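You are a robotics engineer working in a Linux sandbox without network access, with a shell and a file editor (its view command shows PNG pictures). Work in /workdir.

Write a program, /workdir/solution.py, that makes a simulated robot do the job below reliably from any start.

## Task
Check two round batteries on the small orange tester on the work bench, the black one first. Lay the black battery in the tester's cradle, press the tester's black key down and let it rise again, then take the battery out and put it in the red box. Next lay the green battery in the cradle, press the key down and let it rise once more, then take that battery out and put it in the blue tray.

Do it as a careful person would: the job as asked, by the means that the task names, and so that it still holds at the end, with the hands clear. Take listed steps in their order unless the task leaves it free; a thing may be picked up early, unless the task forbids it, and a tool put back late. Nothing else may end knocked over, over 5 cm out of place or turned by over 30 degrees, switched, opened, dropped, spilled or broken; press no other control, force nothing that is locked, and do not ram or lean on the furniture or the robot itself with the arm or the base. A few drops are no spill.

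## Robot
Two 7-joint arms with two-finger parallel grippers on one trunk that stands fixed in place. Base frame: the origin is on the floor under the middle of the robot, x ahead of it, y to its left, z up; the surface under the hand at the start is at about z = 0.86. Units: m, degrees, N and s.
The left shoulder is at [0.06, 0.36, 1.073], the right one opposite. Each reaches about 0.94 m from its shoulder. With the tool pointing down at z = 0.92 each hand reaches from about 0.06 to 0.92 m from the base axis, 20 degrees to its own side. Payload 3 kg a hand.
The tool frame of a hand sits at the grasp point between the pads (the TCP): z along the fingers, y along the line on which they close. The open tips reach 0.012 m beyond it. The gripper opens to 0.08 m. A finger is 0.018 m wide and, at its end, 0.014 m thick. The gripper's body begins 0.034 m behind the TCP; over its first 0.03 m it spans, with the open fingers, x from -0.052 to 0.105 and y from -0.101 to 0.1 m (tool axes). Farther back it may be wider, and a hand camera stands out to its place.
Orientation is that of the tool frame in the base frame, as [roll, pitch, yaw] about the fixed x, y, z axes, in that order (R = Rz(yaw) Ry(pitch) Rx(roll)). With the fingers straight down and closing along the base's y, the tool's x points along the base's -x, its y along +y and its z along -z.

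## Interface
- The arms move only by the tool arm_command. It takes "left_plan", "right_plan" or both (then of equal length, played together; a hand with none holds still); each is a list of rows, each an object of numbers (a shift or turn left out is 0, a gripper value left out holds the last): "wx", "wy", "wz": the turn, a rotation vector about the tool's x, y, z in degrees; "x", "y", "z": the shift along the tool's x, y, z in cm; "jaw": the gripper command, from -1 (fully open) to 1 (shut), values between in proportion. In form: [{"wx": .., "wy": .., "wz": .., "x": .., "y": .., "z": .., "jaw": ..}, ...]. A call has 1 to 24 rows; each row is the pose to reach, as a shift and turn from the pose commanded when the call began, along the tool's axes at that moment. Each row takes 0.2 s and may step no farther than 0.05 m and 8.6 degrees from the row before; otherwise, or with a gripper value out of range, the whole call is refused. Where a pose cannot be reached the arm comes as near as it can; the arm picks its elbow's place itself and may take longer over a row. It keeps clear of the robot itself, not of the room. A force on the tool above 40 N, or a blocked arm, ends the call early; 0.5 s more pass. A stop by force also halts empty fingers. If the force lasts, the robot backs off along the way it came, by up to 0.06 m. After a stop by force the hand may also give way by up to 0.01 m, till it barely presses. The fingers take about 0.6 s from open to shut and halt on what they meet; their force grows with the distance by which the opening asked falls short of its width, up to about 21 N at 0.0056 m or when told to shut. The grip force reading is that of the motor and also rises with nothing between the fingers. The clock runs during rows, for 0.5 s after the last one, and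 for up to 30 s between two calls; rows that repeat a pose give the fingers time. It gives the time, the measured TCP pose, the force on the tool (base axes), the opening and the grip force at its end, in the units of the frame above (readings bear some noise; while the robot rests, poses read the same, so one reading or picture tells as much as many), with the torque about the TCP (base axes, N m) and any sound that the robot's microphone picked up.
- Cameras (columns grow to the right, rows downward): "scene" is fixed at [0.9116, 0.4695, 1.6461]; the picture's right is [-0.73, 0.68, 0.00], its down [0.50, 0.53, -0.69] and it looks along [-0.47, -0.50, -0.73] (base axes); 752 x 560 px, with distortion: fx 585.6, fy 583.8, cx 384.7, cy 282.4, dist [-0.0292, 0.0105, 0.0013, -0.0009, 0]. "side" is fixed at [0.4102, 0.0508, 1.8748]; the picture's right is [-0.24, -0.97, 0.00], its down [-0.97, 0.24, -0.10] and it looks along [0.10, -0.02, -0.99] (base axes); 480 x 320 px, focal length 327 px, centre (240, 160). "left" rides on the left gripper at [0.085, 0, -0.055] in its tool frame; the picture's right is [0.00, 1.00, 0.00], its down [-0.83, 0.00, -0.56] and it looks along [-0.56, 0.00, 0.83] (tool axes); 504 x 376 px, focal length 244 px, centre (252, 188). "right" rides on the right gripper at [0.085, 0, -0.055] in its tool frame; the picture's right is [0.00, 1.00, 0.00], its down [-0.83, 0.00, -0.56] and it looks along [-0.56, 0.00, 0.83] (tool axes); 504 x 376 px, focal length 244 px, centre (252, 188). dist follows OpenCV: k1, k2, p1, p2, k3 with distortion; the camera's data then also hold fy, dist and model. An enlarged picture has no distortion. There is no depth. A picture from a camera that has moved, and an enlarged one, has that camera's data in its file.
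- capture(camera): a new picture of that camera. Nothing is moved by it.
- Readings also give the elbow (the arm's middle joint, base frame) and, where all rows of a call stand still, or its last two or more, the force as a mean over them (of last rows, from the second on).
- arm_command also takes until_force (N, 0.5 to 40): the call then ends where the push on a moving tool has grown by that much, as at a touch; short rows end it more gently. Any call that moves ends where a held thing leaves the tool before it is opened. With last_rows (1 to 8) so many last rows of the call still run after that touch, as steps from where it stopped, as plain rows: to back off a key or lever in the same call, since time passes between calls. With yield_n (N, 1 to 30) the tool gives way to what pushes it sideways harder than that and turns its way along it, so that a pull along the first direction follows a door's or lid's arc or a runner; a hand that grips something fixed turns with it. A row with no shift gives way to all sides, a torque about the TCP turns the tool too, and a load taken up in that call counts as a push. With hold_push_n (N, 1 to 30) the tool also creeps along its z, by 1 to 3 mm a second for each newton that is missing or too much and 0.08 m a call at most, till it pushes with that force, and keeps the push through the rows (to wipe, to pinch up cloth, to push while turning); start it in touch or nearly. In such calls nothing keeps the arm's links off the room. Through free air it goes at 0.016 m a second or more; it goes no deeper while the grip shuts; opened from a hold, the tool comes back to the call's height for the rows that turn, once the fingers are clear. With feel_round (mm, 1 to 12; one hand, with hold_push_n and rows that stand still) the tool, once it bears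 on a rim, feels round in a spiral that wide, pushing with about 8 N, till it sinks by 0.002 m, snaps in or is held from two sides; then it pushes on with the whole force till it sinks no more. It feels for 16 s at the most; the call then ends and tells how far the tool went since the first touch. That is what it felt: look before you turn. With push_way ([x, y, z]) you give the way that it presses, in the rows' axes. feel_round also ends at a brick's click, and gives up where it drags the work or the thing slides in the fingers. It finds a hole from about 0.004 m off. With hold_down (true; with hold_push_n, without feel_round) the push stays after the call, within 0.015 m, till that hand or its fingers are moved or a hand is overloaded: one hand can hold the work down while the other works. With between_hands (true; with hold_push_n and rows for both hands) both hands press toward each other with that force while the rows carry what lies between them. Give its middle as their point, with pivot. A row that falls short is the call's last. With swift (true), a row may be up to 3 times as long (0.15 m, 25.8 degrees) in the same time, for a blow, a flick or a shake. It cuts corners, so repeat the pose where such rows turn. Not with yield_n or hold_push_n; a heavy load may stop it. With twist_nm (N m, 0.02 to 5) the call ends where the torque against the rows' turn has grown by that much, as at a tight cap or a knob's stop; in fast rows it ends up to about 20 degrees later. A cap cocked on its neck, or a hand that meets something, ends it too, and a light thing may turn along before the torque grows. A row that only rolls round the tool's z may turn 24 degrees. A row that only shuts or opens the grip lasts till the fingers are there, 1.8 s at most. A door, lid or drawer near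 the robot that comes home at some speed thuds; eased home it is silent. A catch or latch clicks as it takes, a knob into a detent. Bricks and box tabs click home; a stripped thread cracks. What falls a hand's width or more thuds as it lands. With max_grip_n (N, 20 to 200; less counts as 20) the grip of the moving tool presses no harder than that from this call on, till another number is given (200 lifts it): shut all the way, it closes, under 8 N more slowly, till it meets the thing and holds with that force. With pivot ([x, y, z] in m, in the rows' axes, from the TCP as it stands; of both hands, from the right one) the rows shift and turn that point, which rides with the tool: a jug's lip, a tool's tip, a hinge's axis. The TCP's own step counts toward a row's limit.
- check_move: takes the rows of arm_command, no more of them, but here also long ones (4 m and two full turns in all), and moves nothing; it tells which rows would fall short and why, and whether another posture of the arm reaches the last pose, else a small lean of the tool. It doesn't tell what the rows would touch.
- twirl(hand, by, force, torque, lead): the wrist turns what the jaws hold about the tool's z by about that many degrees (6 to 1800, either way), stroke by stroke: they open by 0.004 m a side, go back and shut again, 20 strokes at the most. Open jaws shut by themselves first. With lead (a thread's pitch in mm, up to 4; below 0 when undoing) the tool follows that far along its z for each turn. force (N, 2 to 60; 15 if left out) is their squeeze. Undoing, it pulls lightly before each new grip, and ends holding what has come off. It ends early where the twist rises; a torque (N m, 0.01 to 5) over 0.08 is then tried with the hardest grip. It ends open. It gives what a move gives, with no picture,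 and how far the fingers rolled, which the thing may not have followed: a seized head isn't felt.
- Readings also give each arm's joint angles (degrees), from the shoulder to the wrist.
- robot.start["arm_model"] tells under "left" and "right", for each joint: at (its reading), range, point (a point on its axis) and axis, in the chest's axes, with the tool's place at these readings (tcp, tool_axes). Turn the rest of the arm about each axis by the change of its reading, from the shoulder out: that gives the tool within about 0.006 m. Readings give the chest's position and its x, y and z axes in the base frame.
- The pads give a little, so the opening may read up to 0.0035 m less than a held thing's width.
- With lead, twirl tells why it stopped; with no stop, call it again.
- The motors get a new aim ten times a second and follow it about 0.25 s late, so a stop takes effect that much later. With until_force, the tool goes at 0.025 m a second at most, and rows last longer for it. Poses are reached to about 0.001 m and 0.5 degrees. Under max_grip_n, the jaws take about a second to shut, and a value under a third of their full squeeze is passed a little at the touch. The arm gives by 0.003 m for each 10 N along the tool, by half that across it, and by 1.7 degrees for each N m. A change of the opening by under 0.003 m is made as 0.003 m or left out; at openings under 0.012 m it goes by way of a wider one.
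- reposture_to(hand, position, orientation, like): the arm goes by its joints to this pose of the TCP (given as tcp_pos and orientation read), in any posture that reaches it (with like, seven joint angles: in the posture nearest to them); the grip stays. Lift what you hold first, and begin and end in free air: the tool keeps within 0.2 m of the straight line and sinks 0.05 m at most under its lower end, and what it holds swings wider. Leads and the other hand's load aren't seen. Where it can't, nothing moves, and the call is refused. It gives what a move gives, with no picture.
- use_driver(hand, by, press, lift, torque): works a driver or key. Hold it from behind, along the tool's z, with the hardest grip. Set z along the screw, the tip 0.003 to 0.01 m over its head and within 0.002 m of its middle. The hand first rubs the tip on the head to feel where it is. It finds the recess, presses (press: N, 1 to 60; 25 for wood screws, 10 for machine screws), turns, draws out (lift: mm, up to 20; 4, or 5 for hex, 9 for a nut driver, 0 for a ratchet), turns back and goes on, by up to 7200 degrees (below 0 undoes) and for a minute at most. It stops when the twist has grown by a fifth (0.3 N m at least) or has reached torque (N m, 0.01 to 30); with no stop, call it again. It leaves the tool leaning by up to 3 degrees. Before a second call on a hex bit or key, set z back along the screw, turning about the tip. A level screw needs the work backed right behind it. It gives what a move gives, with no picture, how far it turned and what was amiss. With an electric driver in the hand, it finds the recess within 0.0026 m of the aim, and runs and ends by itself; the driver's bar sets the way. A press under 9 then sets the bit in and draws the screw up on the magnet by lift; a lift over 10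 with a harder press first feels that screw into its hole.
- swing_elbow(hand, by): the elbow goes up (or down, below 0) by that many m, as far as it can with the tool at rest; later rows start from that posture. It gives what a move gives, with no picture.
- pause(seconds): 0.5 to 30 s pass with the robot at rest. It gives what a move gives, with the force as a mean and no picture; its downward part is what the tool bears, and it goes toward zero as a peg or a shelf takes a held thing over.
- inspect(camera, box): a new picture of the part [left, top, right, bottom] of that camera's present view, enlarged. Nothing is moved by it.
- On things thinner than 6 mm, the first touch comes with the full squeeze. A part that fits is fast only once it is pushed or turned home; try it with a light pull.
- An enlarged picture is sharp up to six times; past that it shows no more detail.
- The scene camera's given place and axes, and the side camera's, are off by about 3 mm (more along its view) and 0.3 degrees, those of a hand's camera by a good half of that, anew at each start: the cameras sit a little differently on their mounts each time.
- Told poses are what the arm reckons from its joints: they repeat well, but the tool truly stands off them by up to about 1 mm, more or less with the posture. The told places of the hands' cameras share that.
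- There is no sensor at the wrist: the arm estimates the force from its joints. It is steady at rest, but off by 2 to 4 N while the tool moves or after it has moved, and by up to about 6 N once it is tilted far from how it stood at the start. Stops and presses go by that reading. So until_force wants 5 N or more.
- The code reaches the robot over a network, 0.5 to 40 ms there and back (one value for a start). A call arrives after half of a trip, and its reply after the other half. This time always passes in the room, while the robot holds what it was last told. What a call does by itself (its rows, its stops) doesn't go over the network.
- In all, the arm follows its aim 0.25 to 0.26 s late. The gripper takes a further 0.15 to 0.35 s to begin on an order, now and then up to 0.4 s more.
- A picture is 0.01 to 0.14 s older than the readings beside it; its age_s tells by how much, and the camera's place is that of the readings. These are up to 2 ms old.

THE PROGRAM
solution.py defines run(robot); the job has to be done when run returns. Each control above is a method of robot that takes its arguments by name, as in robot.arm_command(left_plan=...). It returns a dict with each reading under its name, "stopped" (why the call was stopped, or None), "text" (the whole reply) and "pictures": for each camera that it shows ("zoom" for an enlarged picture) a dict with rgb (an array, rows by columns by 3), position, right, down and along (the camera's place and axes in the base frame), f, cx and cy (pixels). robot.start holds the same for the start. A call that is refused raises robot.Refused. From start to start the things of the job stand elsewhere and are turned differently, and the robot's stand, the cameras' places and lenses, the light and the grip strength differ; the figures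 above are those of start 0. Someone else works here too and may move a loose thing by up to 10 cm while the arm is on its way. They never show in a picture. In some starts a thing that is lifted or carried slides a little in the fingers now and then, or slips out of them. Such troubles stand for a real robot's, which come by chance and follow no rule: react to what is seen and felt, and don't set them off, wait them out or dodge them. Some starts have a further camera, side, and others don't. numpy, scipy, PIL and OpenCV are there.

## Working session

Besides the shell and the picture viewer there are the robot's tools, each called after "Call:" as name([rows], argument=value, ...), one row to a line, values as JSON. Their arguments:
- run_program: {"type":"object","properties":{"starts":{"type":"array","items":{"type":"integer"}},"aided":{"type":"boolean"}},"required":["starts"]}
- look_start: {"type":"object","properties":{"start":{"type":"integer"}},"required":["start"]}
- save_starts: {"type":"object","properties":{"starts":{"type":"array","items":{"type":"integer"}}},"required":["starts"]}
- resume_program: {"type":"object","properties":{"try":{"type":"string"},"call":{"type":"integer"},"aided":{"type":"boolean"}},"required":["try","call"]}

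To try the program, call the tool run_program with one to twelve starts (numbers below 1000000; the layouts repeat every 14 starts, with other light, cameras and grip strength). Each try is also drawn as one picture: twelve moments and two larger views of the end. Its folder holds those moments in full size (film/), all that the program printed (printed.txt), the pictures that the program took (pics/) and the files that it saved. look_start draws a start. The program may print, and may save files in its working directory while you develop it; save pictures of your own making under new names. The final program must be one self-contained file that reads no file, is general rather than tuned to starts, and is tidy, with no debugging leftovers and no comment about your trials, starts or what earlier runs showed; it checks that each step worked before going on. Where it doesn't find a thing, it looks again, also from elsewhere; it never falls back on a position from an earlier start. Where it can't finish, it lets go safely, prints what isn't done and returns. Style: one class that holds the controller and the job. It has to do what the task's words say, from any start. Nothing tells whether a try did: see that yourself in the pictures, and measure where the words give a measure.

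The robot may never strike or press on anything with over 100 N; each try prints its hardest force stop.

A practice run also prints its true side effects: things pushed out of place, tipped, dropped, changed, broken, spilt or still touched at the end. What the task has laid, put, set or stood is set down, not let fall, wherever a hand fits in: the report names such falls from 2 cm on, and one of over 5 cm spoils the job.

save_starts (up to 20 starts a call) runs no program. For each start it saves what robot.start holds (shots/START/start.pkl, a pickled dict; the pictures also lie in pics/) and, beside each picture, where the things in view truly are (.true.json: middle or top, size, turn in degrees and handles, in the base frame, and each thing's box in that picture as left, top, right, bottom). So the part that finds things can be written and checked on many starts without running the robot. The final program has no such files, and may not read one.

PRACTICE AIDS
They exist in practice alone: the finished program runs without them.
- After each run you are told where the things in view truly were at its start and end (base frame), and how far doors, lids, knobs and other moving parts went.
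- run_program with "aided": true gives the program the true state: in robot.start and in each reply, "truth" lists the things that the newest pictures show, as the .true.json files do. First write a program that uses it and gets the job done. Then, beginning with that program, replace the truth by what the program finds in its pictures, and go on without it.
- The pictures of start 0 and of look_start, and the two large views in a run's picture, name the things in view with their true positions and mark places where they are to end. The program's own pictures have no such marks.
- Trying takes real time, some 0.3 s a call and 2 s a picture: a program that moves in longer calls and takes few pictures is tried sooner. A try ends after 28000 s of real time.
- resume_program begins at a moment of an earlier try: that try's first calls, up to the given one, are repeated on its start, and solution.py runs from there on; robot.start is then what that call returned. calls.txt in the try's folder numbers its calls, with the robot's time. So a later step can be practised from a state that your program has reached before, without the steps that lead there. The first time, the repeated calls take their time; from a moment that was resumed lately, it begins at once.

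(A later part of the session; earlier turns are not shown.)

Call:
run_program(starts=[0,1], aided=true)

```text
start 0: the program ran to its end; ended at 312 s after 219 calls; force stops 0; side effects: none; picture: runs/009_start0/film.png
truly, at the start (base frame, m): battery middle [0.586, 0.117, 0.867], turned -86.0 degrees; battery tester cradle top [0.765, 0.058, 0.882], turned -98.0 degrees; battery test button middle [0.765, 0.018, 0.888], slid to -0.0 (shut 0.0, open 0.003); spent battery box middle [0.448, -0.089, 0.882], turned -101.0 degrees; rechargeable battery middle [0.433, 0.259, 0.867], turned 4.0 degrees; battery tray top [0.67, 0.2, 0.863], turned -90.0 degrees; soap scrap middle [0.66, -0.29, 0.868], turned 98.0 degrees; print button middle [0.8, -0.168, 0.919], slid to -0.0 (shut 0.0, open 0.003); soap scrap middle [0.66, -0.34, 0.868], turned 90.0 degrees; label word dial middle [0.808, -0.104, 0.927], turned to -0.0 degrees (shut -60.0, open 60.0); soap scrap dish middle [0.66, -0.34, 0.867], turned -87.0 degrees; toothbrush middle [0.63, 0.402, 0.867], turned 94.0 degrees; rechargeable battery middle [0.67, 0.245, 0.87], turned -174.0 degrees; soap scrap middle [0.66, -0.39, 0.868], turned 82.0 degrees; rechargeable battery middle [0.67, 0.2, 0.87], turned -177.0 degrees; tape cassette middle [0.77, -0.285, 0.87], turned -90.0 degrees
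truly, at the end (base frame, m): battery middle [0.764, 0.058, 0.889], turned -8.0 degrees; battery tester cradle top [0.765, 0.058, 0.882], turned -98.0 degrees; battery test button middle [0.765, 0.018, 0.888], slid to -0.0 (shut 0.0, open 0.003); spent battery box middle [0.448, -0.089, 0.882], turned -101.0 degrees; rechargeable battery middle [0.433, 0.259, 0.867], turned 4.0 degrees; battery tray top [0.67, 0.2, 0.863], turned -90.0 degrees; reading glasses middle [0.65, 0.6, 0.868], turned 98.0 degrees; torch switch middle [0.691, -0.661, 0.904], slid to -0.0 (shut 0.0, open 0.012); torch crank middle [0.69, -0.726, 0.917], turned to 0.0 degrees (shut 0.0, open 360.0); toothbrush middle [0.63, 0.402, 0.867], turned 94.0 degrees; nine-volt battery middle [0.65, 0.76, 0.868], turned -100.0 degrees
truly, parts that move: battery test button slides from 0 (shut) to 3 (open) mm: -0 at the start, -0 to 3 on the way, -0 at the end; print button slides from 0 (shut) to 3 (open) mm: -0 at the start, -0 to -0 on the way, -0 at the end; label word dial turns from -60 (shut) to 60 (open) degrees: -0 at the start, -0 to -0 on the way, -0 at the end; torch switch slides from 0 (shut) to 12 (open) mm: -0 at the start, -0 to -0 on the way, -0 at the end; torch crank turns from 0 (shut) to 360 (open) degrees: 0 at the start, 0 to 0 on the way, 0 at the end; uv steriliser start button slides from 0 (shut) to 3 (open) mm: -0 at the start, -0 to -0 on the way, -0 at the end; uv steriliser lid turns from 0 (shut) to 105 (open) degrees: -0 at the start, -0 to -0 on the way, -0 at the end; label printer lid turns from 0 (shut) to 105 (open) degrees: -0 at the start, -0 to -0 on the way, -0 at the end
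0.433, 0.259, 0.867, 4.0, 0.0], 'box': [0.448, -0.089, 0.86, -101.0, 0.0], 'tray': [0.67, 0.2, 0.86, -90.0, 0.0], 'tester': [0.75, 0.04, 0.86, -8.0, 0.0]}
setback: there is no room to grasp the black battery
survey done 136.4 {'black': [0.764, 0.058, 0.889, -8.0, 0.0], 'green': [0.433, 0.259, 0.867, 4.0, 0.0], 'box': [0.448, -0.089, 0.86, -101.0, 0.0], 'tray': [0.67, 0.2, 0.86, -90.0, 0.0], 'tester': [0.75, 0.04, 0.86, -8.0, 0.0]}
setback: there is no room to grasp the black battery
survey done 165.6 {'black': [0.764, 0.058, 0.889, -8.0, 0.0], 'green': [0.433, 0.259, 0.867, 4.0, 0.0], 'box': [0.448, -0.089, 0.86, -101.0, 0.0], 'tray': [0.67, 0.2, 0.86, -90.0, 0.0], 'tester': [0.75, 0.04, 0.86, -8.0, 0.0]}
setback: there is no room to grasp the black battery
survey done 195.6 {'black': [0.764, 0.058, 0.889, -8.0, 0.0], 'green': [0.433, 0.259, 0.867, 4.0, 0.0], 'box': [0.448, -0.089, 0.86, -101.0, 0.0], 'tray': [0.67, 0.2, 0.86, -90.0, 0.0], 'tester': [0.75, 0.04, 0.86, -8.0, 0.0]}
setback: there is no room to grasp the black battery
survey done 224.9 {'black': [0.764, 0.058, 0.889, -8.0, 0.0], 'green': [0.433, 0.259, 0.867, 4.0, 0.0], 'box': [0.448, -0.089, 0.86, -101.0, 0.0], 'tray': [0.67, 0.2, 0.86, -90.0, 0.0], 'tester': [0.75, 0.04, 0.86, -8.0, 0.0]}
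setback: there is no room to grasp the black battery
survey done 254.1 {'black': [0.764, 0.058, 0.889, -8.0, 0.0], 'green': [0.433, 0.259, 0.867, 4.0, 0.0], 'box': [0.448, -0.089, 0.86, -101.0, 0.0], 'tray': [0.67, 0.2, 0.86, -90.0, 0.0], 'tester': [0.75, 0.04, 0.86, -8.0, 0.0]}
setback: there is no room to grasp the black battery
survey done 283.3 {'black': [0.764, 0.058, 0.889, -8.0, 0.0], 'green': [0.433, 0.259, 0.867, 4.0, 0.0], 'box': [0.448, -0.089, 0.86, -101.0, 0.0], 'tray': [0.67, 0.2, 0.86, -90.0, 0.0], 'tester': [0.75, 0.04, 0.86, -8.0, 0.0]}
setback: there is no room to grasp the black battery
survey done 311.8 {'black': [0.764, 0.058, 0.889, -8.0, 0.0], 'green': [0.433, 0.259, 0.867, 4.0, 0.0], 'box': [0.448, -0.089, 0.86, -101.0, 0.0], 'tray': [0.67, 0.2, 0.86, -90.0, 0.0], 'tester': [0.75, 0.04, 0.86, -8.0, 0.0]}
Traceback (most recent call last):
  File "solution.py", line 597, in run
    try: d.run()
         ~~~~~^^
  File "solution.py", line 474, in run
    self.bring(colour, container)
    ~~~~~~~~~~^^^^^^^^^^^^^^^^^^^
  File "solution.py", line 434, in bring
    raise RuntimeError(f'the {colour} battery did not get to the {goal}')
RuntimeError: the black battery did not get to the box

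start 1: the program ran to its end; ended at 350 s after 251 calls; force stops 0; side effects: none; picture: runs/009_start1/film.png
truly, at the start (base frame, m): battery middle [0.847, -0.015, 0.867], turned -134.0 degrees; battery tester cradle top [0.765, 0.008, 0.882], turned -98.0 degrees; battery test button middle [0.765, -0.032, 0.888], slid to -0.0 (shut 0.0, open 0.003); spent battery box middle [0.518, -0.227, 0.882], turned 147.0 degrees; rechargeable battery middle [0.456, 0.025, 0.867], turned -162.0 degrees; battery tray top [0.67, 0.15, 0.863], turned -90.0 degrees; soap scrap middle [0.66, -0.34, 0.868], turned 98.0 degrees; print button middle [0.8, -0.218, 0.919], slid to -0.0 (shut 0.0, open 0.003); soap scrap middle [0.66, -0.39, 0.868], turned 90.0 degrees; rechargeable battery middle [0.67, 0.195, 0.87], turned -174.0 degrees; rechargeable battery middle [0.67, 0.15, 0.87], turned -177.0 degrees; soap scrap dish middle [0.66, -0.39, 0.867], turned -87.0 degrees; label word dial middle [0.808, -0.154, 0.927], turned to -0.0 degrees (shut -60.0, open 60.0); battery tray middle [0.67, 0.15, 0.868], turned -90.0 degrees; uv steriliser start button middle [0.797, 0.275, 0.934], slid to -0.0 (shut 0.0, open 0.003); soap scrap middle [0.66, -0.44, 0.868], turned 82.0 degrees
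truly, at the end (base frame, m): battery middle [0.765, 0.007, 0.889], turned -9.0 degrees; battery tester cradle top [0.765, 0.008, 0.882], turned -98.0 degrees; battery test button middle [0.765, -0.032, 0.888], slid to -0.0 (shut 0.0, open 0.003); spent battery box middle [0.518, -0.227, 0.882], turned 147.0 degrees; rechargeable battery middle [0.456, 0.025, 0.867], turned -162.0 degrees; battery tray top [0.67, 0.15, 0.863], turned -90.0 degrees; reading glasses middle [0.65, 0.55, 0.868], turned 98.0 degrees; nine-volt battery middle [0.65, 0.71, 0.868], turned -100.0 degrees; torch switch middle [0.691, -0.711, 0.904], slid to -0.0 (shut 0.0, open 0.012); soap scrap middle [0.66, -0.44, 0.868], turned 82.0 degrees; torch crank middle [0.69, -0.776, 0.917], turned to 0.0 degrees (shut 0.0, open 360.0)
truly, parts that move: battery test button slides from 0 (shut) to 3 (open) mm: -0 at the start, -0 to 3 on the way, -0 at the end; print button slides from 0 (shut) to 3 (open) mm: -0 at the start, -0 to -0 on the way, -0 at the end; label word dial turns from -60 (shut) to 60 (open) degrees: -0 at the start, -0 to -0 on the way, -0 at the end; uv steriliser start button slides from 0 (shut) to 3 (open) mm: -0 at the start, -0 to -0 on the way, -0 at the end; label printer lid turns from 0 (shut) to 105 (open) degrees: -0 at the start, -0 to -0 on the way, -0 at the end; uv steriliser lid turns from 0 (shut) to 105 (open) degrees: -0 at the start, -0 to -0 on the way, -0 at the end; bench inner right top drawer slides from 0 (shut) to 347 (open) mm: 0 at the start, 0 to 0 on the way, 0 at the end; press ram slides from 0 (shut) to 80 (open) mm: -0 at the start, -0 to -0 on the way, -0 at the end
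], 'box': [0.518, -0.227, 0.86, 147.0, 0.0], 'tray': [0.67, 0.15, 0.86, -90.0, 0.0], 'tester': [0.75, -0.01, 0.86, -8.0, 0.0]}
setback: there is no room to grasp the black battery
survey done 184.5 {'black': [0.765, 0.007, 0.889, -9.0, 0.0], 'green': [0.456, 0.025, 0.867, -162.0, 0.0], 'box': [0.518, -0.227, 0.86, 147.0, 0.0], 'tray': [0.67, 0.15, 0.86, -90.0, 0.0], 'tester': [0.75, -0.01, 0.86, -8.0, 0.0]}
setback: there is no room to grasp the black battery
survey done 211.9 {'black': [0.765, 0.007, 0.889, -9.0, 0.0], 'green': [0.456, 0.025, 0.867, -162.0, 0.0], 'box': [0.518, -0.227, 0.86, 147.0, 0.0], 'tray': [0.67, 0.15, 0.86, -90.0, 0.0], 'tester': [0.75, -0.01, 0.86, -8.0, 0.0]}
setback: there is no room to grasp the black battery
survey done 239.6 {'black': [0.765, 0.007, 0.889, -9.0, 0.0], 'green': [0.456, 0.025, 0.867, -162.0, 0.0], 'box': [0.518, -0.227, 0.86, 147.0, 0.0], 'tray': [0.67, 0.15, 0.86, -90.0, 0.0], 'tester': [0.75, -0.01, 0.86, -8.0, 0.0]}
setback: there is no room to grasp the black battery
survey done 267.8 {'black': [0.765, 0.007, 0.889, -9.0, 0.0], 'green': [0.456, 0.025, 0.867, -162.0, 0.0], 'box': [0.518, -0.227, 0.86, 147.0, 0.0], 'tray': [0.67, 0.15, 0.86, -90.0, 0.0], 'tester': [0.75, -0.01, 0.86, -8.0, 0.0]}
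setback: there is no room to grasp the black battery
survey done 295.9 {'black': [0.765, 0.007, 0.889, -9.0, 0.0], 'green': [0.456, 0.025, 0.867, -162.0, 0.0], 'box': [0.518, -0.227, 0.86, 147.0, 0.0], 'tray': [0.67, 0.15, 0.86, -90.0, 0.0], 'tester': [0.75, -0.01, 0.86, -8.0, 0.0]}
setback: there is no room to grasp the black battery
survey done 323.2 {'black': [0.765, 0.007, 0.889, -9.0, 0.0], 'green': [0.456, 0.025, 0.867, -162.0, 0.0], 'box': [0.518, -0.227, 0.86, 147.0, 0.0], 'tray': [0.67, 0.15, 0.86, -90.0, 0.0], 'tester': [0.75, -0.01, 0.86, -8.0, 0.0]}
setback: there is no room to grasp the black battery
survey done 349.7 {'black': [0.765, 0.007, 0.889, -9.0, 0.0], 'green': [0.456, 0.025, 0.867, -162.0, 0.0], 'box': [0.518, -0.227, 0.86, 147.0, 0.0], 'tray': [0.67, 0.15, 0.86, -90.0, 0.0], 'tester': [0.75, -0.01, 0.86, -8.0, 0.0]}
Traceback (most recent call last):
  File "solution.py", line 597, in run
    try: d.run()
         ~~~~~^^
  File "solution.py", line 474, in run
    self.bring(colour, container)
    ~~~~~~~~~~^^^^^^^^^^^^^^^^^^^
  File "solution.py", line 434, in bring
    raise RuntimeError(f'the {colour} battery did not get to the {goal}')
RuntimeError: the black battery did not get to the box
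```

```bash
cd /workdir && ls && ls w runs && wc -l w/*.py && cat w/core1.py
```

```text
pics
runs
shots
solution.py
start0
w
runs:
002_start0
003_start0
004_start0
005_start5
009_start0
009_start1

w:
a.png
b.png
base.py
black.png
core1.py
data.py
dev1.py
green.png
handpic.py
mont.py
sc0.png
sc1.png
sc2.png
sc3.png
tester.png
   58 w/base.py
  501 w/core1.py
   20 w/data.py
   99 w/dev1.py
   17 w/handpic.py
   14 w/mont.py
  709 total
import itertools
from types import SimpleNamespace

import cv2
import numpy as np
from scipy.spatial.transform import Rotation

HANDS = {'left': 1, 'right': -1}
DOWN = np.diag([-1.0, 1.0, -1.0])
UP = np.array([0, 0, 1.0, 0, 0, 0])
TIP = 0.012
OPEN, ACROSS, ENDWISE = 0.08, 0.024, 0.066
RADIUS, LENGTH = 0.0067, 0.05
CELL, ORIGIN, SHAPE = 0.002, np.array([0.15, -0.75]), (475, 750)
MARGINS = (0.002, 0.005, 0.009, 0.015)
CRADLE = np.array([0.01235, 0.0199])
KEY = np.array([0.0179, -0.0197])
TESTER_HEIGHT, WALL_HEIGHT, KEY_HEIGHT, SEAT_HEIGHT = 0.030, 0.028, 0.032, 0.022
CONTAINERS = {'box': dict(size=(0.100, 0.080), height=0.045, floor=0.003, wall=0.004),
              'tray': dict(size=(0.150, 0.085), height=0.016, floor=0.003, wall=0.006)}


def wrap(angle):
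    return (np.asarray(angle) + 180.0) % 360.0 - 180.0


def combinations(*choices):
    return np.array(list(itertools.product(*choices)), float)


def lattice(xs, ys, zs, step=0.008):
    return combinations(*[np.linspace(a, b, 1 + int(np.ceil(abs(b - a) / step))) for a, b in (xs, ys, zs)])


def attitude(pose):
    pose = np.asarray(pose, float)
    angles = np.stack([pose[..., 3], pose[..., 5], -pose[..., 4]], -1)
    return Rotation.from_euler('ZXY', angles, degrees=True).as_matrix() @ DOWN


def direction(yaw, slope=0.0):
    yaw, slope = np.radians(yaw), np.radians(slope)
    return np.array([np.cos(yaw) * np.cos(slope), np.sin(yaw) * np.cos(slope), np.sin(slope)])


def on_thing(thing, offset, height=0.0):
    return thing[:3] + offset[0] * direction(thing[3]) + offset[1] * direction(thing[3] + 90) + [0, 0, height]


def project(view, points):
    local = (np.asarray(points) - view.position) @ view.axes
    return view.centre + view.f * local[..., :2] / np.maximum(local[..., 2:], 1e-3)


BODY = np.vstack([lattice((-0.019, 0.019), (-0.098, 0.098), (-0.034, -0.034)),
                  lattice((-0.022, 0.022), (-0.103, 0.103), (-0.045, -0.045)),
                  lattice((-0.031, 0.031), (-0.103, 0.103), (-0.08, -0.08), 0.015),
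                  lattice((-0.052, -0.028), (-0.018, 0.018), (-0.044, -0.044)),
                  lattice((0.07, 0.105), (-0.014, 0.014), (-0.046, -0.046))])


def fingers(gap):
    one = np.vstack([lattice((-0.009, 0.009), (gap / 2, gap / 2 + 0.014), (TIP, TIP), 0.005),
                     lattice((-0.011, 0.011), (gap / 2 + 0.02, gap / 2 + 0.02), (-0.014, -0.014)),
                     lattice((-0.011, 0.011), (gap / 2 + 0.027, gap / 2 + 0.027), (-0.022, -0.022))])
    return np.vstack([one, one * [1, -1, 1]])


def tip_drop(pitch):
    pitch = np.radians(pitch)
    return TIP * np.cos(pitch) + 0.009 * np.abs(np.sin(pitch))


def bite(pitch):
    return 0.006 * np.clip(np.asarray(pitch) / 8.0, -1, 1)


class BatteryCheck:
    def __init__(self, robot):
        self.robot = robot
        self.reply = robot.start
        self.bench = 0.86
        self.things = {}
        self.pose, self.gap, self.held = {}, {}, None
        self.mount_error = {hand: np.zeros(3) for hand in HANDS}
        for hand in HANDS:
            self.pose[hand] = np.zeros(6)
            self.pose[hand] = self.measured(hand)
            self.gap[hand] = OPEN

    # ---------------------------------------------------------------- arms
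    def measured(self, hand):
        matrix = Rotation.from_euler('xyz', self.reply[hand + '_orientation'], degrees=True).as_matrix()
        spin, roll, lean = Rotation.from_matrix(matrix @ DOWN).as_euler('ZXY', degrees=True)
        spin = self.pose[hand][3] + wrap(spin - self.pose[hand][3])
        return np.r_[self.reply[hand + '_tcp_pos'], spin, -lean, roll]

    def arm_strain(self, hand, poses):
        shoulder = np.array([0.06, 0.36 * HANDS[hand], 1.073])
        arm = np.einsum('...ji,...j->...i', attitude(poses), poses[..., :3] - shoulder)
        stretch = np.hypot(np.hypot(arm[..., 0], arm[..., 1]) - 0.088, arm[..., 2] - 0.207)
        twist = wrap(np.degrees(np.arctan2(arm[..., 1], -arm[..., 0])) - 45 * HANDS[hand])
        return stretch, twist

    def wound(self, hand, pose):
        pose = np.array(pose, float)
        twist = self.arm_strain(hand, pose)[1]
        middle = np.degrees(np.arctan2(pose[1] - 0.36 * HANDS[hand], pose[0] - 0.06)) - 45 * HANDS[hand]
        pose[3] += 360 * np.round((middle - twist - pose[3]) / 360)
        return pose

    def within_reach(self, hand, pose):
        pose = np.array(pose, float)
        outward = pose[:2] - [0.06, 0.36 * HANDS[hand]]
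        for _ in range(3):
            pose[:2] -= max(0.0, self.arm_strain(hand, pose)[0] - 0.712) * outward / np.linalg.norm(outward)
        return pose

    def follow(self, hand, waypoints, step=0.04, gap=None, settle=0, **options):
        if gap is not None:
            self.gap[hand] = gap
        poses, previous = [], self.pose[hand]
        for point in waypoints:
            change = point - previous
            count = np.ceil(max(np.linalg.norm(change[:3]) / step, np.linalg.norm(change[3:]) / 7.0) - 1e-6)
            poses += [previous + change * share / count for share in np.arange(1, count + 1)]
            previous = point
        poses += [previous] * settle
        for first in range(0, len(poses), 24):
            start, frame, rows = self.pose[hand], attitude(self.pose[hand]), []
            for pose in poses[first:first + 24]:
                shift = 100 * frame.T @ (pose[:3] - start[:3])
                turn = Rotation.from_matrix(frame.T @ attitude(pose)).as_rotvec(degrees=True)
                values = [*shift, *turn, 1 - 2 * self.gap[hand] / OPEN]
                rows.append(dict(zip(('x', 'y', 'z', 'wx', 'wy', 'wz', 'jaw'), map(float, values))))
            self.reply = self.robot.arm_command(**{hand + '_plan': rows}, **options)
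            self.pose[hand] = pose
            if self.reply['stopped'] or 'out of reach' in self.reply['text']:
                self.pose[hand] = self.measured(hand)
                raise RuntimeError(f"the {hand} arm stopped: {self.reply['stopped'] or 'out of reach'}")

    def set_gap(self, hand, gap):
        if gap != self.gap[hand]:
            self.follow(hand, [], gap=gap, settle=4)

    def travel(self, hand, goal, gap=None, settle=2):
        start, goal = self.pose[hand], self.wound(hand, goal)
        change = goal - start
        count = 2 + int(max(np.linalg.norm(change[:2]) / 0.009, np.linalg.norm(change[3:]) / 1.7) // 4 * 4) + 3
        path = np.linspace(start, goal, count)
        points = self.hand_points(max(self.gap[hand], gap or 0), self.held)
        for _ in range(2):
            path[1:-1] = [self.within_reach(hand, pose) for pose in path[1:-1]]
            level = (path[:, 2] + 0.012 - self.headroom(path, points, MARGINS[-1])).max()
            path[:, 2] = np.maximum(np.linspace(start[2], goal[2], count), level)
        self.follow(hand, [path[0]] * int(path[0, 2] > start[2]) + [*path[4::4], goal], gap=gap, settle=settle)

    def park(self, hand):
        spot = np.array([0.33, 0.60 * HANDS[hand], 1.12, 0, 0, 0])
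        if np.linalg.norm(self.pose[hand][:3] - spot[:3]) > 0.02:
            self.follow(hand, [self.within_reach(hand, self.pose[hand] + UP * max(0.0, 1.03 - self.pose[hand][2])),
                               spot], gap=OPEN)

    def take_turn(self, hand):
        for other in HANDS:
            if other != hand:
                self.park(other)

    def centre_on(self, hand, pose):
        """Take out what the arm's friction leaves of a sideways error; return the commanded pose."""
        for _ in range(3):
            error = pose[:2] - self.measured(hand)[:2]
            if np.linalg.norm(error) < 0.0005:
                break
            self.follow(hand, [self.pose[hand] + np.r_[0.7 * error, 0, 0, 0, 0]], settle=2)

    def approach(self, hand, pose):
        """Come straight down, on guard, to just above the pose."""
        above = self.wound(hand, pose + 0.009 * UP)
        self.follow(hand, [above], step=0.01, settle=2, until_force=10)
        self.centre_on(hand, pose)

    def touch_down(self, hand, height):
        """Creep down until the hand rests on something near the expected height; return where it does."""
        for depth in (0.002, 0.005):
            self.follow(hand, [self.pose[hand] + UP * (height - depth - self.pose[hand][2])], step=0.0015, settle=2)
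            reached = self.measured(hand)[2]
            if reached - self.pose[hand][2] > 0.001:
                break
        return reached

    def rise(self, hand, by, step=0.015):
        self.follow(hand, [self.pose[hand] + UP * 0.012, self.within_reach(hand, self.pose[hand] + UP * by)], step=step)

    # ---------------------------------------------------------------- room
    def hand_points(self, gap, held=None):
        points = [BODY + [0, 0, 0.003], fingers(gap)]
        if held is not None:
            points.append(held.centre + np.linspace(-0.025, 0.025, 9)[:, None] * held.axis + [0, 0, RADIUS])
        return np.vstack(points)

    def headroom(self, poses, points, margin):
        world = poses[:, None, :3] + points @ attitude(poses).transpose(0, 2, 1)
        cells = np.clip(np.rint((world[..., :2] - ORIGIN) / CELL).astype(int), 0, np.array(SHAPE) - 1)
        return (world[..., 2] - self.widened[margin][cells[..., 0], cells[..., 1]]).min(1)

    def region(self, thing, size, offset=(0, 0)):
        cells = ORIGIN + CELL * np.moveaxis(np.indices(SHAPE), 0, -1) - on_thing(thing, offset)[:2]
        return ((np.abs(cells @ direction(thing[3])[:2]) <= size[0] / 2)
                & (np.abs(cells @ direction(thing[3] + 90)[:2]) <= size[1] / 2))

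    def update_map(self, without=None):
        heights = self.surveyed.copy()
        tester = self.things['tester']
        heights[self.region(tester, (0.112, 0.087))] = TESTER_HEIGHT
        heights[self.region(tester, (0.054, 0.087), (CRADLE[0], 0))] = WALL_HEIGHT
        heights[self.region(tester, (0.022, 0.022), KEY)] = KEY_HEIGHT
        for name, kind in CONTAINERS.items():
            heights[self.region(self.things[name], np.add(kind['size'], 0.002))] = kind['height']
            inside = self.region(self.things[name], np.subtract(kind['size'], 2 * kind['wall']))
            heights[inside] = kind['floor'] + 2 * RADIUS * self.contents[name][inside]
        for colour in ('black', 'green'):
            if colour != without:
                cells = self.region(self.things[colour], (LENGTH, 2 * RADIUS))
                heights[cells] = np.maximum(heights[cells], self.things[colour][2] + RADIUS - self.bench)
        self.widened = {}
        for margin in MARGINS:
            disc = cv2.getStructuringElement(cv2.MORPH_ELLIPSE, (2 * int(round(margin / CELL)) + 1,) * 2)
            self.widened[margin] = self.bench + cv2.dilate(heights, disc)

    def cost(self, hand, poses, points):
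        """How awkward the poses are for the arm and how close to other things; infinite where they can't be had."""
        stretch, twist = self.arm_strain(hand, poses)
        stretch = np.maximum(stretch, self.arm_strain(hand, poses + 0.045 * UP)[0])
        cost = 0.1 * np.abs(poses[:, 4]) + 150 * np.maximum(stretch - 0.695, 0) + 0.004 * np.abs(twist)
        cost[(stretch > 0.712) | (np.abs(twist) > 158)] = np.inf
        for margin, penalty in zip(MARGINS, (np.inf, 12.0, 3.0, 1.0)):
            live = np.flatnonzero(np.isfinite(cost))
            if len(live):
                cost[live[self.headroom(poses[live], points, margin) < 0]] += penalty
        return cost

    # ---------------------------------------------------------------- planning
    def grasps(self, colour):
        battery = self.things[colour]
        seated = self.lies_in(colour, 'tester')
        floor = self.bench + WALL_HEIGHT if seated else battery[2] - RADIUS
        yaw = self.things['tester'][3] if seated else battery[3]
        ways = [(turn, shift, ACROSS) for turn in (0, 180) for shift in ((0,) if seated else (0, -0.008, 0.008))]
        if not seated:
            ways += [(90, 0, ENDWISE), (-90, 0, ENDWISE)]
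        found = []
        for hand, (turn, shift, gap) in itertools.product(HANDS, ways):
            poses = combinations([0], [0], [0], [yaw + turn], np.arange(-28, 29, 4), [0])
            poses[:, 2] = floor + tip_drop(poses[:, 4])
            frames = attitude(poses)
            along = shift + bite(poses[:, 4])
            depth = (battery[2] - poses[:, 2] - frames[:, 2, 0] * along) / frames[:, 2, 2]
            poses[:, :2] = battery[:2] - frames[:, :2, 0] * along[:, None] - frames[:, :2, 2] * depth[:, None]
            costs = self.cost(hand, poses + 0.003 * UP, self.hand_points(gap)) + 250 * abs(shift) + 6 * (gap == ENDWISE)
            costs += 3 * (seated and turn != 0)
            lift = 0.0 if seated else 0.002
            for pose, frame, cost in zip(poses, frames, costs):
                if np.isfinite(cost):
                    found.append(SimpleNamespace(
                        hand=hand, pose=pose, gap=gap, cost=cost, lift=lift, pitch=pose[4],
                        centre=frame.T @ (battery[:3] - pose[:3] - [0, 0, lift]),
                        axis=frame.T @ direction(battery[3], battery[4])))
        return sorted(found, key=lambda grasp: grasp.cost)

    def release(self, held, goal):
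        """The best pose in which to let go of the held battery at the goal, with its cost."""
        tester = self.things['tester']
        if goal == 'tester':
            if held.gap == ENDWISE:
                return None, np.inf
            spots, floor = on_thing(tester, CRADLE)[None, :2], self.bench + SEAT_HEIGHT
            spins, lifts, slack = [tester[3] + (180 if held.axis[0] > 0 else 0)], [0], 4.5
        elif goal == 'bench':
            spots, floor = self.free_spots(), self.bench
            spins, lifts, slack = np.arange(0, 360, 15), [0], 13
        else:
            kind, container = CONTAINERS[goal], self.things[goal]
            reach = kind['size'][0] / 2 - 0.032
            spots = np.array([on_thing(container, (s, 0))[:2] for s in np.linspace(-reach, reach, 13 if reach > 0.03 else 3)])
            floor = self.bench + kind['floor']
            spins, lifts, slack = container[3] + np.arange(0, 360, 15), [0, 0.006], 13
        options = combinations(range(len(spots)), lifts, spins, np.arange(-28, 29, 2 if goal == 'tester' else 4))
        poses = np.c_[np.zeros((len(options), 3)), options[:, 2:], np.zeros(len(options))]
        frames = attitude(poses)
        axis, offset = frames @ held.axis, frames @ held.centre
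        slope = np.degrees(np.arcsin(np.abs(axis[:, 2])))
        tips = (self.bench + WALL_HEIGHT if goal == 'tester' else floor) + tip_drop(poses[:, 4])
        poses[:, :2] = spots[options[:, 0].astype(int)] - offset[:, :2]
        poses[:, 2] = np.maximum(tips, floor + RADIUS + LENGTH / 2 * np.abs(axis[:, 2]) - offset[:, 2]) + options[:, 1]
        costs = 0.3 * slope + 1000 * options[:, 1] + 0.003 * np.abs(wrap(poses[:, 3] - held.pose[3]))
        if goal == 'tester':
            costs += 3 * (held.axis[0] > 0)
        if goal == 'bench':
            costs += 0.05 * np.abs(wrap(np.degrees(np.arctan2(axis[:, 1], axis[:, 0])) - tester[3]))
        if goal == 'box':
            costs += 30 * np.linalg.norm(poses[:, :2] + offset[:, :2] - self.things[goal][:2], axis=1)
        poses, costs = poses[slope < slack], costs[slope < slack]
        if not len(poses):
            return None, np.inf
        costs += self.cost(held.hand, poses + 0.003 * UP, self.hand_points(held.gap, None if goal == 'tester' else held))
        return poses[costs.argmin()], costs.min()

    def free_spots(self):
        free = (self.widened[MARGINS[0]] < self.bench + 0.004).astype(np.uint8)
        room = CELL * cv2.distanceTransform(free, cv2.DIST_L2, 5)
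        spots = combinations(np.arange(0.44, 0.69, 0.02), np.arange(-0.3, 0.31, 0.02))
        cells = np.rint((spots - ORIGIN) / CELL).astype(int)
        merit = np.minimum(room[cells[:, 0], cells[:, 1]], 0.11) - 0.2 * np.linalg.norm(spots - [0.58, 0], axis=1)
        return spots[np.argsort(-merit)[:3]]

    def plan(self, colour, goal):
        """Choose a grasp from which the battery can go to the goal, or else to a free spot on the bench."""
        self.update_map(without=colour)
        grasps = self.grasps(colour)
        best, lowest = None, np.inf
        for target, detour in ((goal, 0.0), ('bench', 14.0)):
            for grasp in grasps:
                if grasp.cost + detour < lowest:
                    pose, cost = self.release(grasp, target)
                    if grasp.cost + cost + detour < lowest:
                        best, lowest = (grasp, target), grasp.cost + cost + detour
        if best is None:
            raise RuntimeError(f'there is no room to grasp the {colour} battery')
        return best

    def lies_in(self, colour, goal):
        battery, thing = self.things[colour], self.things[goal]
        if goal == 'tester':
            miss = battery[:3] - on_thing(thing, CRADLE, SEAT_HEIGHT + RADIUS)
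            return (np.linalg.norm(miss[:2]) < 0.006 and abs(miss[2]) < 0.003 and abs(battery[4]) < 5
                    and abs(wrap(battery[3] - thing[3])) < 10)
        kind = CONTAINERS[goal]
        miss = battery[:3] - thing[:3]
        return (abs(miss @ direction(thing[3])) < kind['size'][0] / 2 and abs(miss @ direction(thing[3] + 90)) < kind['size'][1] / 2
                and miss[2] < kind['floor'] + RADIUS + 0.004)

    # ---------------------------------------------------------------- job
    def aside(self, hand, pose, height, sideways=0.045):
        """A second place to look from: beside the pose, on the side that is easier to reach."""
        options = [pose + UP * height + np.r_[direction(pose[3] + turn) * sideways, 0, 0, 0] for turn in (90, -90)]
        return self.within_reach(hand, min(options, key=lambda option: self.arm_strain(hand, option)[0]))

    def hover(self, hand, pose, gap=None):
        """Go to the pose, or as much higher as leaves room round the hand."""
        points = self.hand_points(max(self.gap[hand], gap or 0), self.held)
        pose = pose + UP * max(0.0, 0.012 - self.headroom(pose[None], points, MARGINS[-1])[0])
        self.travel(hand, self.within_reach(hand, pose), gap=gap, settle=3)

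    def check_grip(self, hand):
        width = LENGTH if self.held.gap == ENDWISE else 2 * RADIUS
        if abs(self.reply[hand + '_finger_gap'] - width) > 0.004:
            raise RuntimeError('the battery is not in the fingers')

    def pick(self, colour, goal):
        grasp, target = self.plan(colour, goal)
        hand = grasp.hand
        self.take_turn(hand)
        self.hover(hand, self.aside(hand, grasp.pose, 0.06), gap=0.05)
        first = self.close_up(hand, self.things[colour][:3], 0.05)
        self.hover(hand, grasp.pose + 0.05 * UP)
        self.measure_battery(colour, [first, self.close_up(hand, self.things[colour][:3], 0.05)])
        grasp, target = self.plan(colour, goal)
        hand = grasp.hand
        self.take_turn(hand)
        self.hover(hand, grasp.pose + 0.04 * UP, gap=grasp.gap)
        self.approach(hand, grasp.pose)
        touch = self.touch_down(hand, grasp.pose[2])
        if grasp.lift:
            self.follow(hand, [self.pose[hand] + UP * (touch + grasp.lift - self.pose[hand][2])], settle=1)
        self.set_gap(hand, 0.0)
        self.held = grasp
        self.check_grip(hand)
        self.note('gripped', colour, hand)
        self.rise(hand, 0.03)
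        self.check_grip(hand)
        self.note('lifted', colour, hand)
        return target

    def put(self, colour, target):
        hand = self.held.hand
        for look in range(3):
            pose, cost = self.release(self.held, target)
            if not np.isfinite(cost):
                target = 'bench'
                pose, cost = self.release(self.held, target)
            if look and np.linalg.norm(pose[:2] - self.pose[hand][:2]) < 0.02 and abs(wrap(pose[3] - self.pose[hand][3])) < 20:
                break
            self.hover(hand, pose + (0.035 if target == 'tester' else 0.05) * UP)
            self.check_grip(hand)
            self.measure_held(colour)
            if target != 'bench':
                self.measure_goal(hand, target)
                self.update_map(without=colour)
        self.hover(hand, pose + 0.025 * UP)
        self.approach(hand, pose)
        self.note('low', colour, hand)
        self.check_grip(hand)
        self.follow(hand, [self.pose[hand] + UP * (pose[2] + 0.0005 - self.pose[hand][2])], step=0.0015, settle=2)
        self.note('down', colour, hand)
        frame = attitude(self.pose[hand])
        axis = frame @ self.held.axis
        self.things[colour] = np.r_[self.pose[hand][:3] + frame @ self.held.centre, np.degrees(np.arctan2(axis[1], axis[0])), 0]
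        gap, self.held = self.held.gap, None
        self.set_gap(hand, gap)
        self.rise(hand, 0.03)
        self.hover(hand, pose + 0.05 * UP, gap=0.05)
        first = self.close_up(hand, self.things[colour][:3], 0.05)
        self.hover(hand, self.aside(hand, pose, 0.06))
        self.measure_battery(colour, [first, self.close_up(hand, self.things[colour][:3], 0.05)])
        self.update_map()

    def recover(self):
        for hand in HANDS:
            if self.pose[hand][2] < 1.0:
                self.rise(hand, 0.06)
        self.held = None
        self.survey()

    def bring(self, colour, goal):
        for _ in range(8):
            try:
                self.put(colour, self.pick(colour, goal))
                if self.lies_in(colour, goal):
                    return
            except RuntimeError as trouble:
                print('setback:', trouble)
                self.recover()
        raise RuntimeError(f'the {colour} battery did not get to the {goal}')

    def key_pose(self):
        tester, best = self.things['tester'], (np.inf, None, None)
        for hand in HANDS:
            poses = combinations([0], [0], [0], tester[3] + np.array([0, -30, 30]), np.arange(0, 29, 4), [0])
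            poses[:, 2] = self.bench + KEY_HEIGHT + tip_drop(poses[:, 4])
            tips = np.c_[bite(poses[:, 4]), np.zeros(len(poses)), np.full(len(poses), TIP)]
            poses[:, :2] = on_thing(tester, KEY)[:2] - np.einsum('nij,nj->ni', attitude(poses), tips)[:, :2]
            costs = self.cost(hand, poses - 0.003 * UP, BODY + [0, 0, 0.003]) + 0.03 * np.abs(poses[:, 3] - tester[3])
            costs += 4 * (self.pose[hand][2] > 1.1)
            if costs.min() < best[0]:
                best = (costs.min(), hand, poses[costs.argmin()])
        if best[1] is None:
            raise RuntimeError('the key is out of reach')
        return best[1:]

    def press_key(self, colour):
        hand, pose = self.key_pose()
        self.take_turn(hand)
        self.hover(hand, pose + 0.035 * UP, gap=0.0)
        self.measure_goal(hand, 'tester')
        hand, pose = self.key_pose()
        self.approach(hand, pose)
        self.note('key_before', colour, hand)
        for depth in np.arange(0.008, 0.03, 0.004):
            self.follow(hand, [self.pose[hand] + UP * (pose[2] - depth - self.pose[hand][2])], step=0.0015, settle=2)
            print('   key', depth, round(pose[2] - self.measured(hand)[2], 4), self.reply[hand + '_ft_force'], self.reply.get('heard'))
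            if 'click' in self.reply['text'] or self.reply[hand + '_ft_force'][2] > 30:
                break
        self.note('key_down', colour, hand)
        self.rise(hand, 0.04)
        print('   risen', self.reply.get('heard'))

    def run(self):
        self.calibrate()
        self.survey()
        for colour, container in (('black', 'box'), ('green', 'tray')):
            self.bring(colour, 'tester')
            self.press_key(colour)
            self.bring(colour, container)
        for hand in HANDS:
            self.park(hand)

    # ---------------------------------------------------------------- cameras
    def camera(self, hand):
        pose = self.measured(hand)
        frame = attitude(pose)
        return SimpleNamespace(position=pose[:3] + frame @ [0.085, 0, -0.055], f=244.4, centre=np.array([252.0, 188.0]),
                               axes=frame @ np.array([[0, 1, 0], [-0.827, 0, -0.562], [-0.562, 0, 0.827]]).T)

    def close_up(self, hand, point, radius):
        camera = self.camera(hand)
        corners = project(camera, point + radius * combinations((-1, 1), (-1, 1), (0,)) * 0.85)
        box = np.clip(np.r_[corners.min(0), corners.max(0)], 0, [504, 376] * 2)
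        return self.view(self.robot.inspect(camera=hand, box=[int(edge) for edge in box]), 'zoom', hand)

    def survey_views(self):
        for hand in HANDS:
            self.park(hand)
        views = [self.view(self.robot.capture(camera=name), name) for name in ('scene', 'side') if name in self.robot.start['pictures']]
        for hand, side in HANDS.items():
            for x, y, z, pitch in ((0.40, 0.20, 1.12, -15), (0.60, 0.28, 1.10, -15), (0.77, 0.22, 1.06, 0),
                                   (0.66 if side > 0 else 0.52, 0.04, 1.08, -10)):
                self.follow(hand, [np.array([x, side * y, z, 0, pitch, 0])], settle=2)
                views.append(self.view(self.robot.capture(camera=hand), hand, hand))
            self.park(hand)
        return views
```

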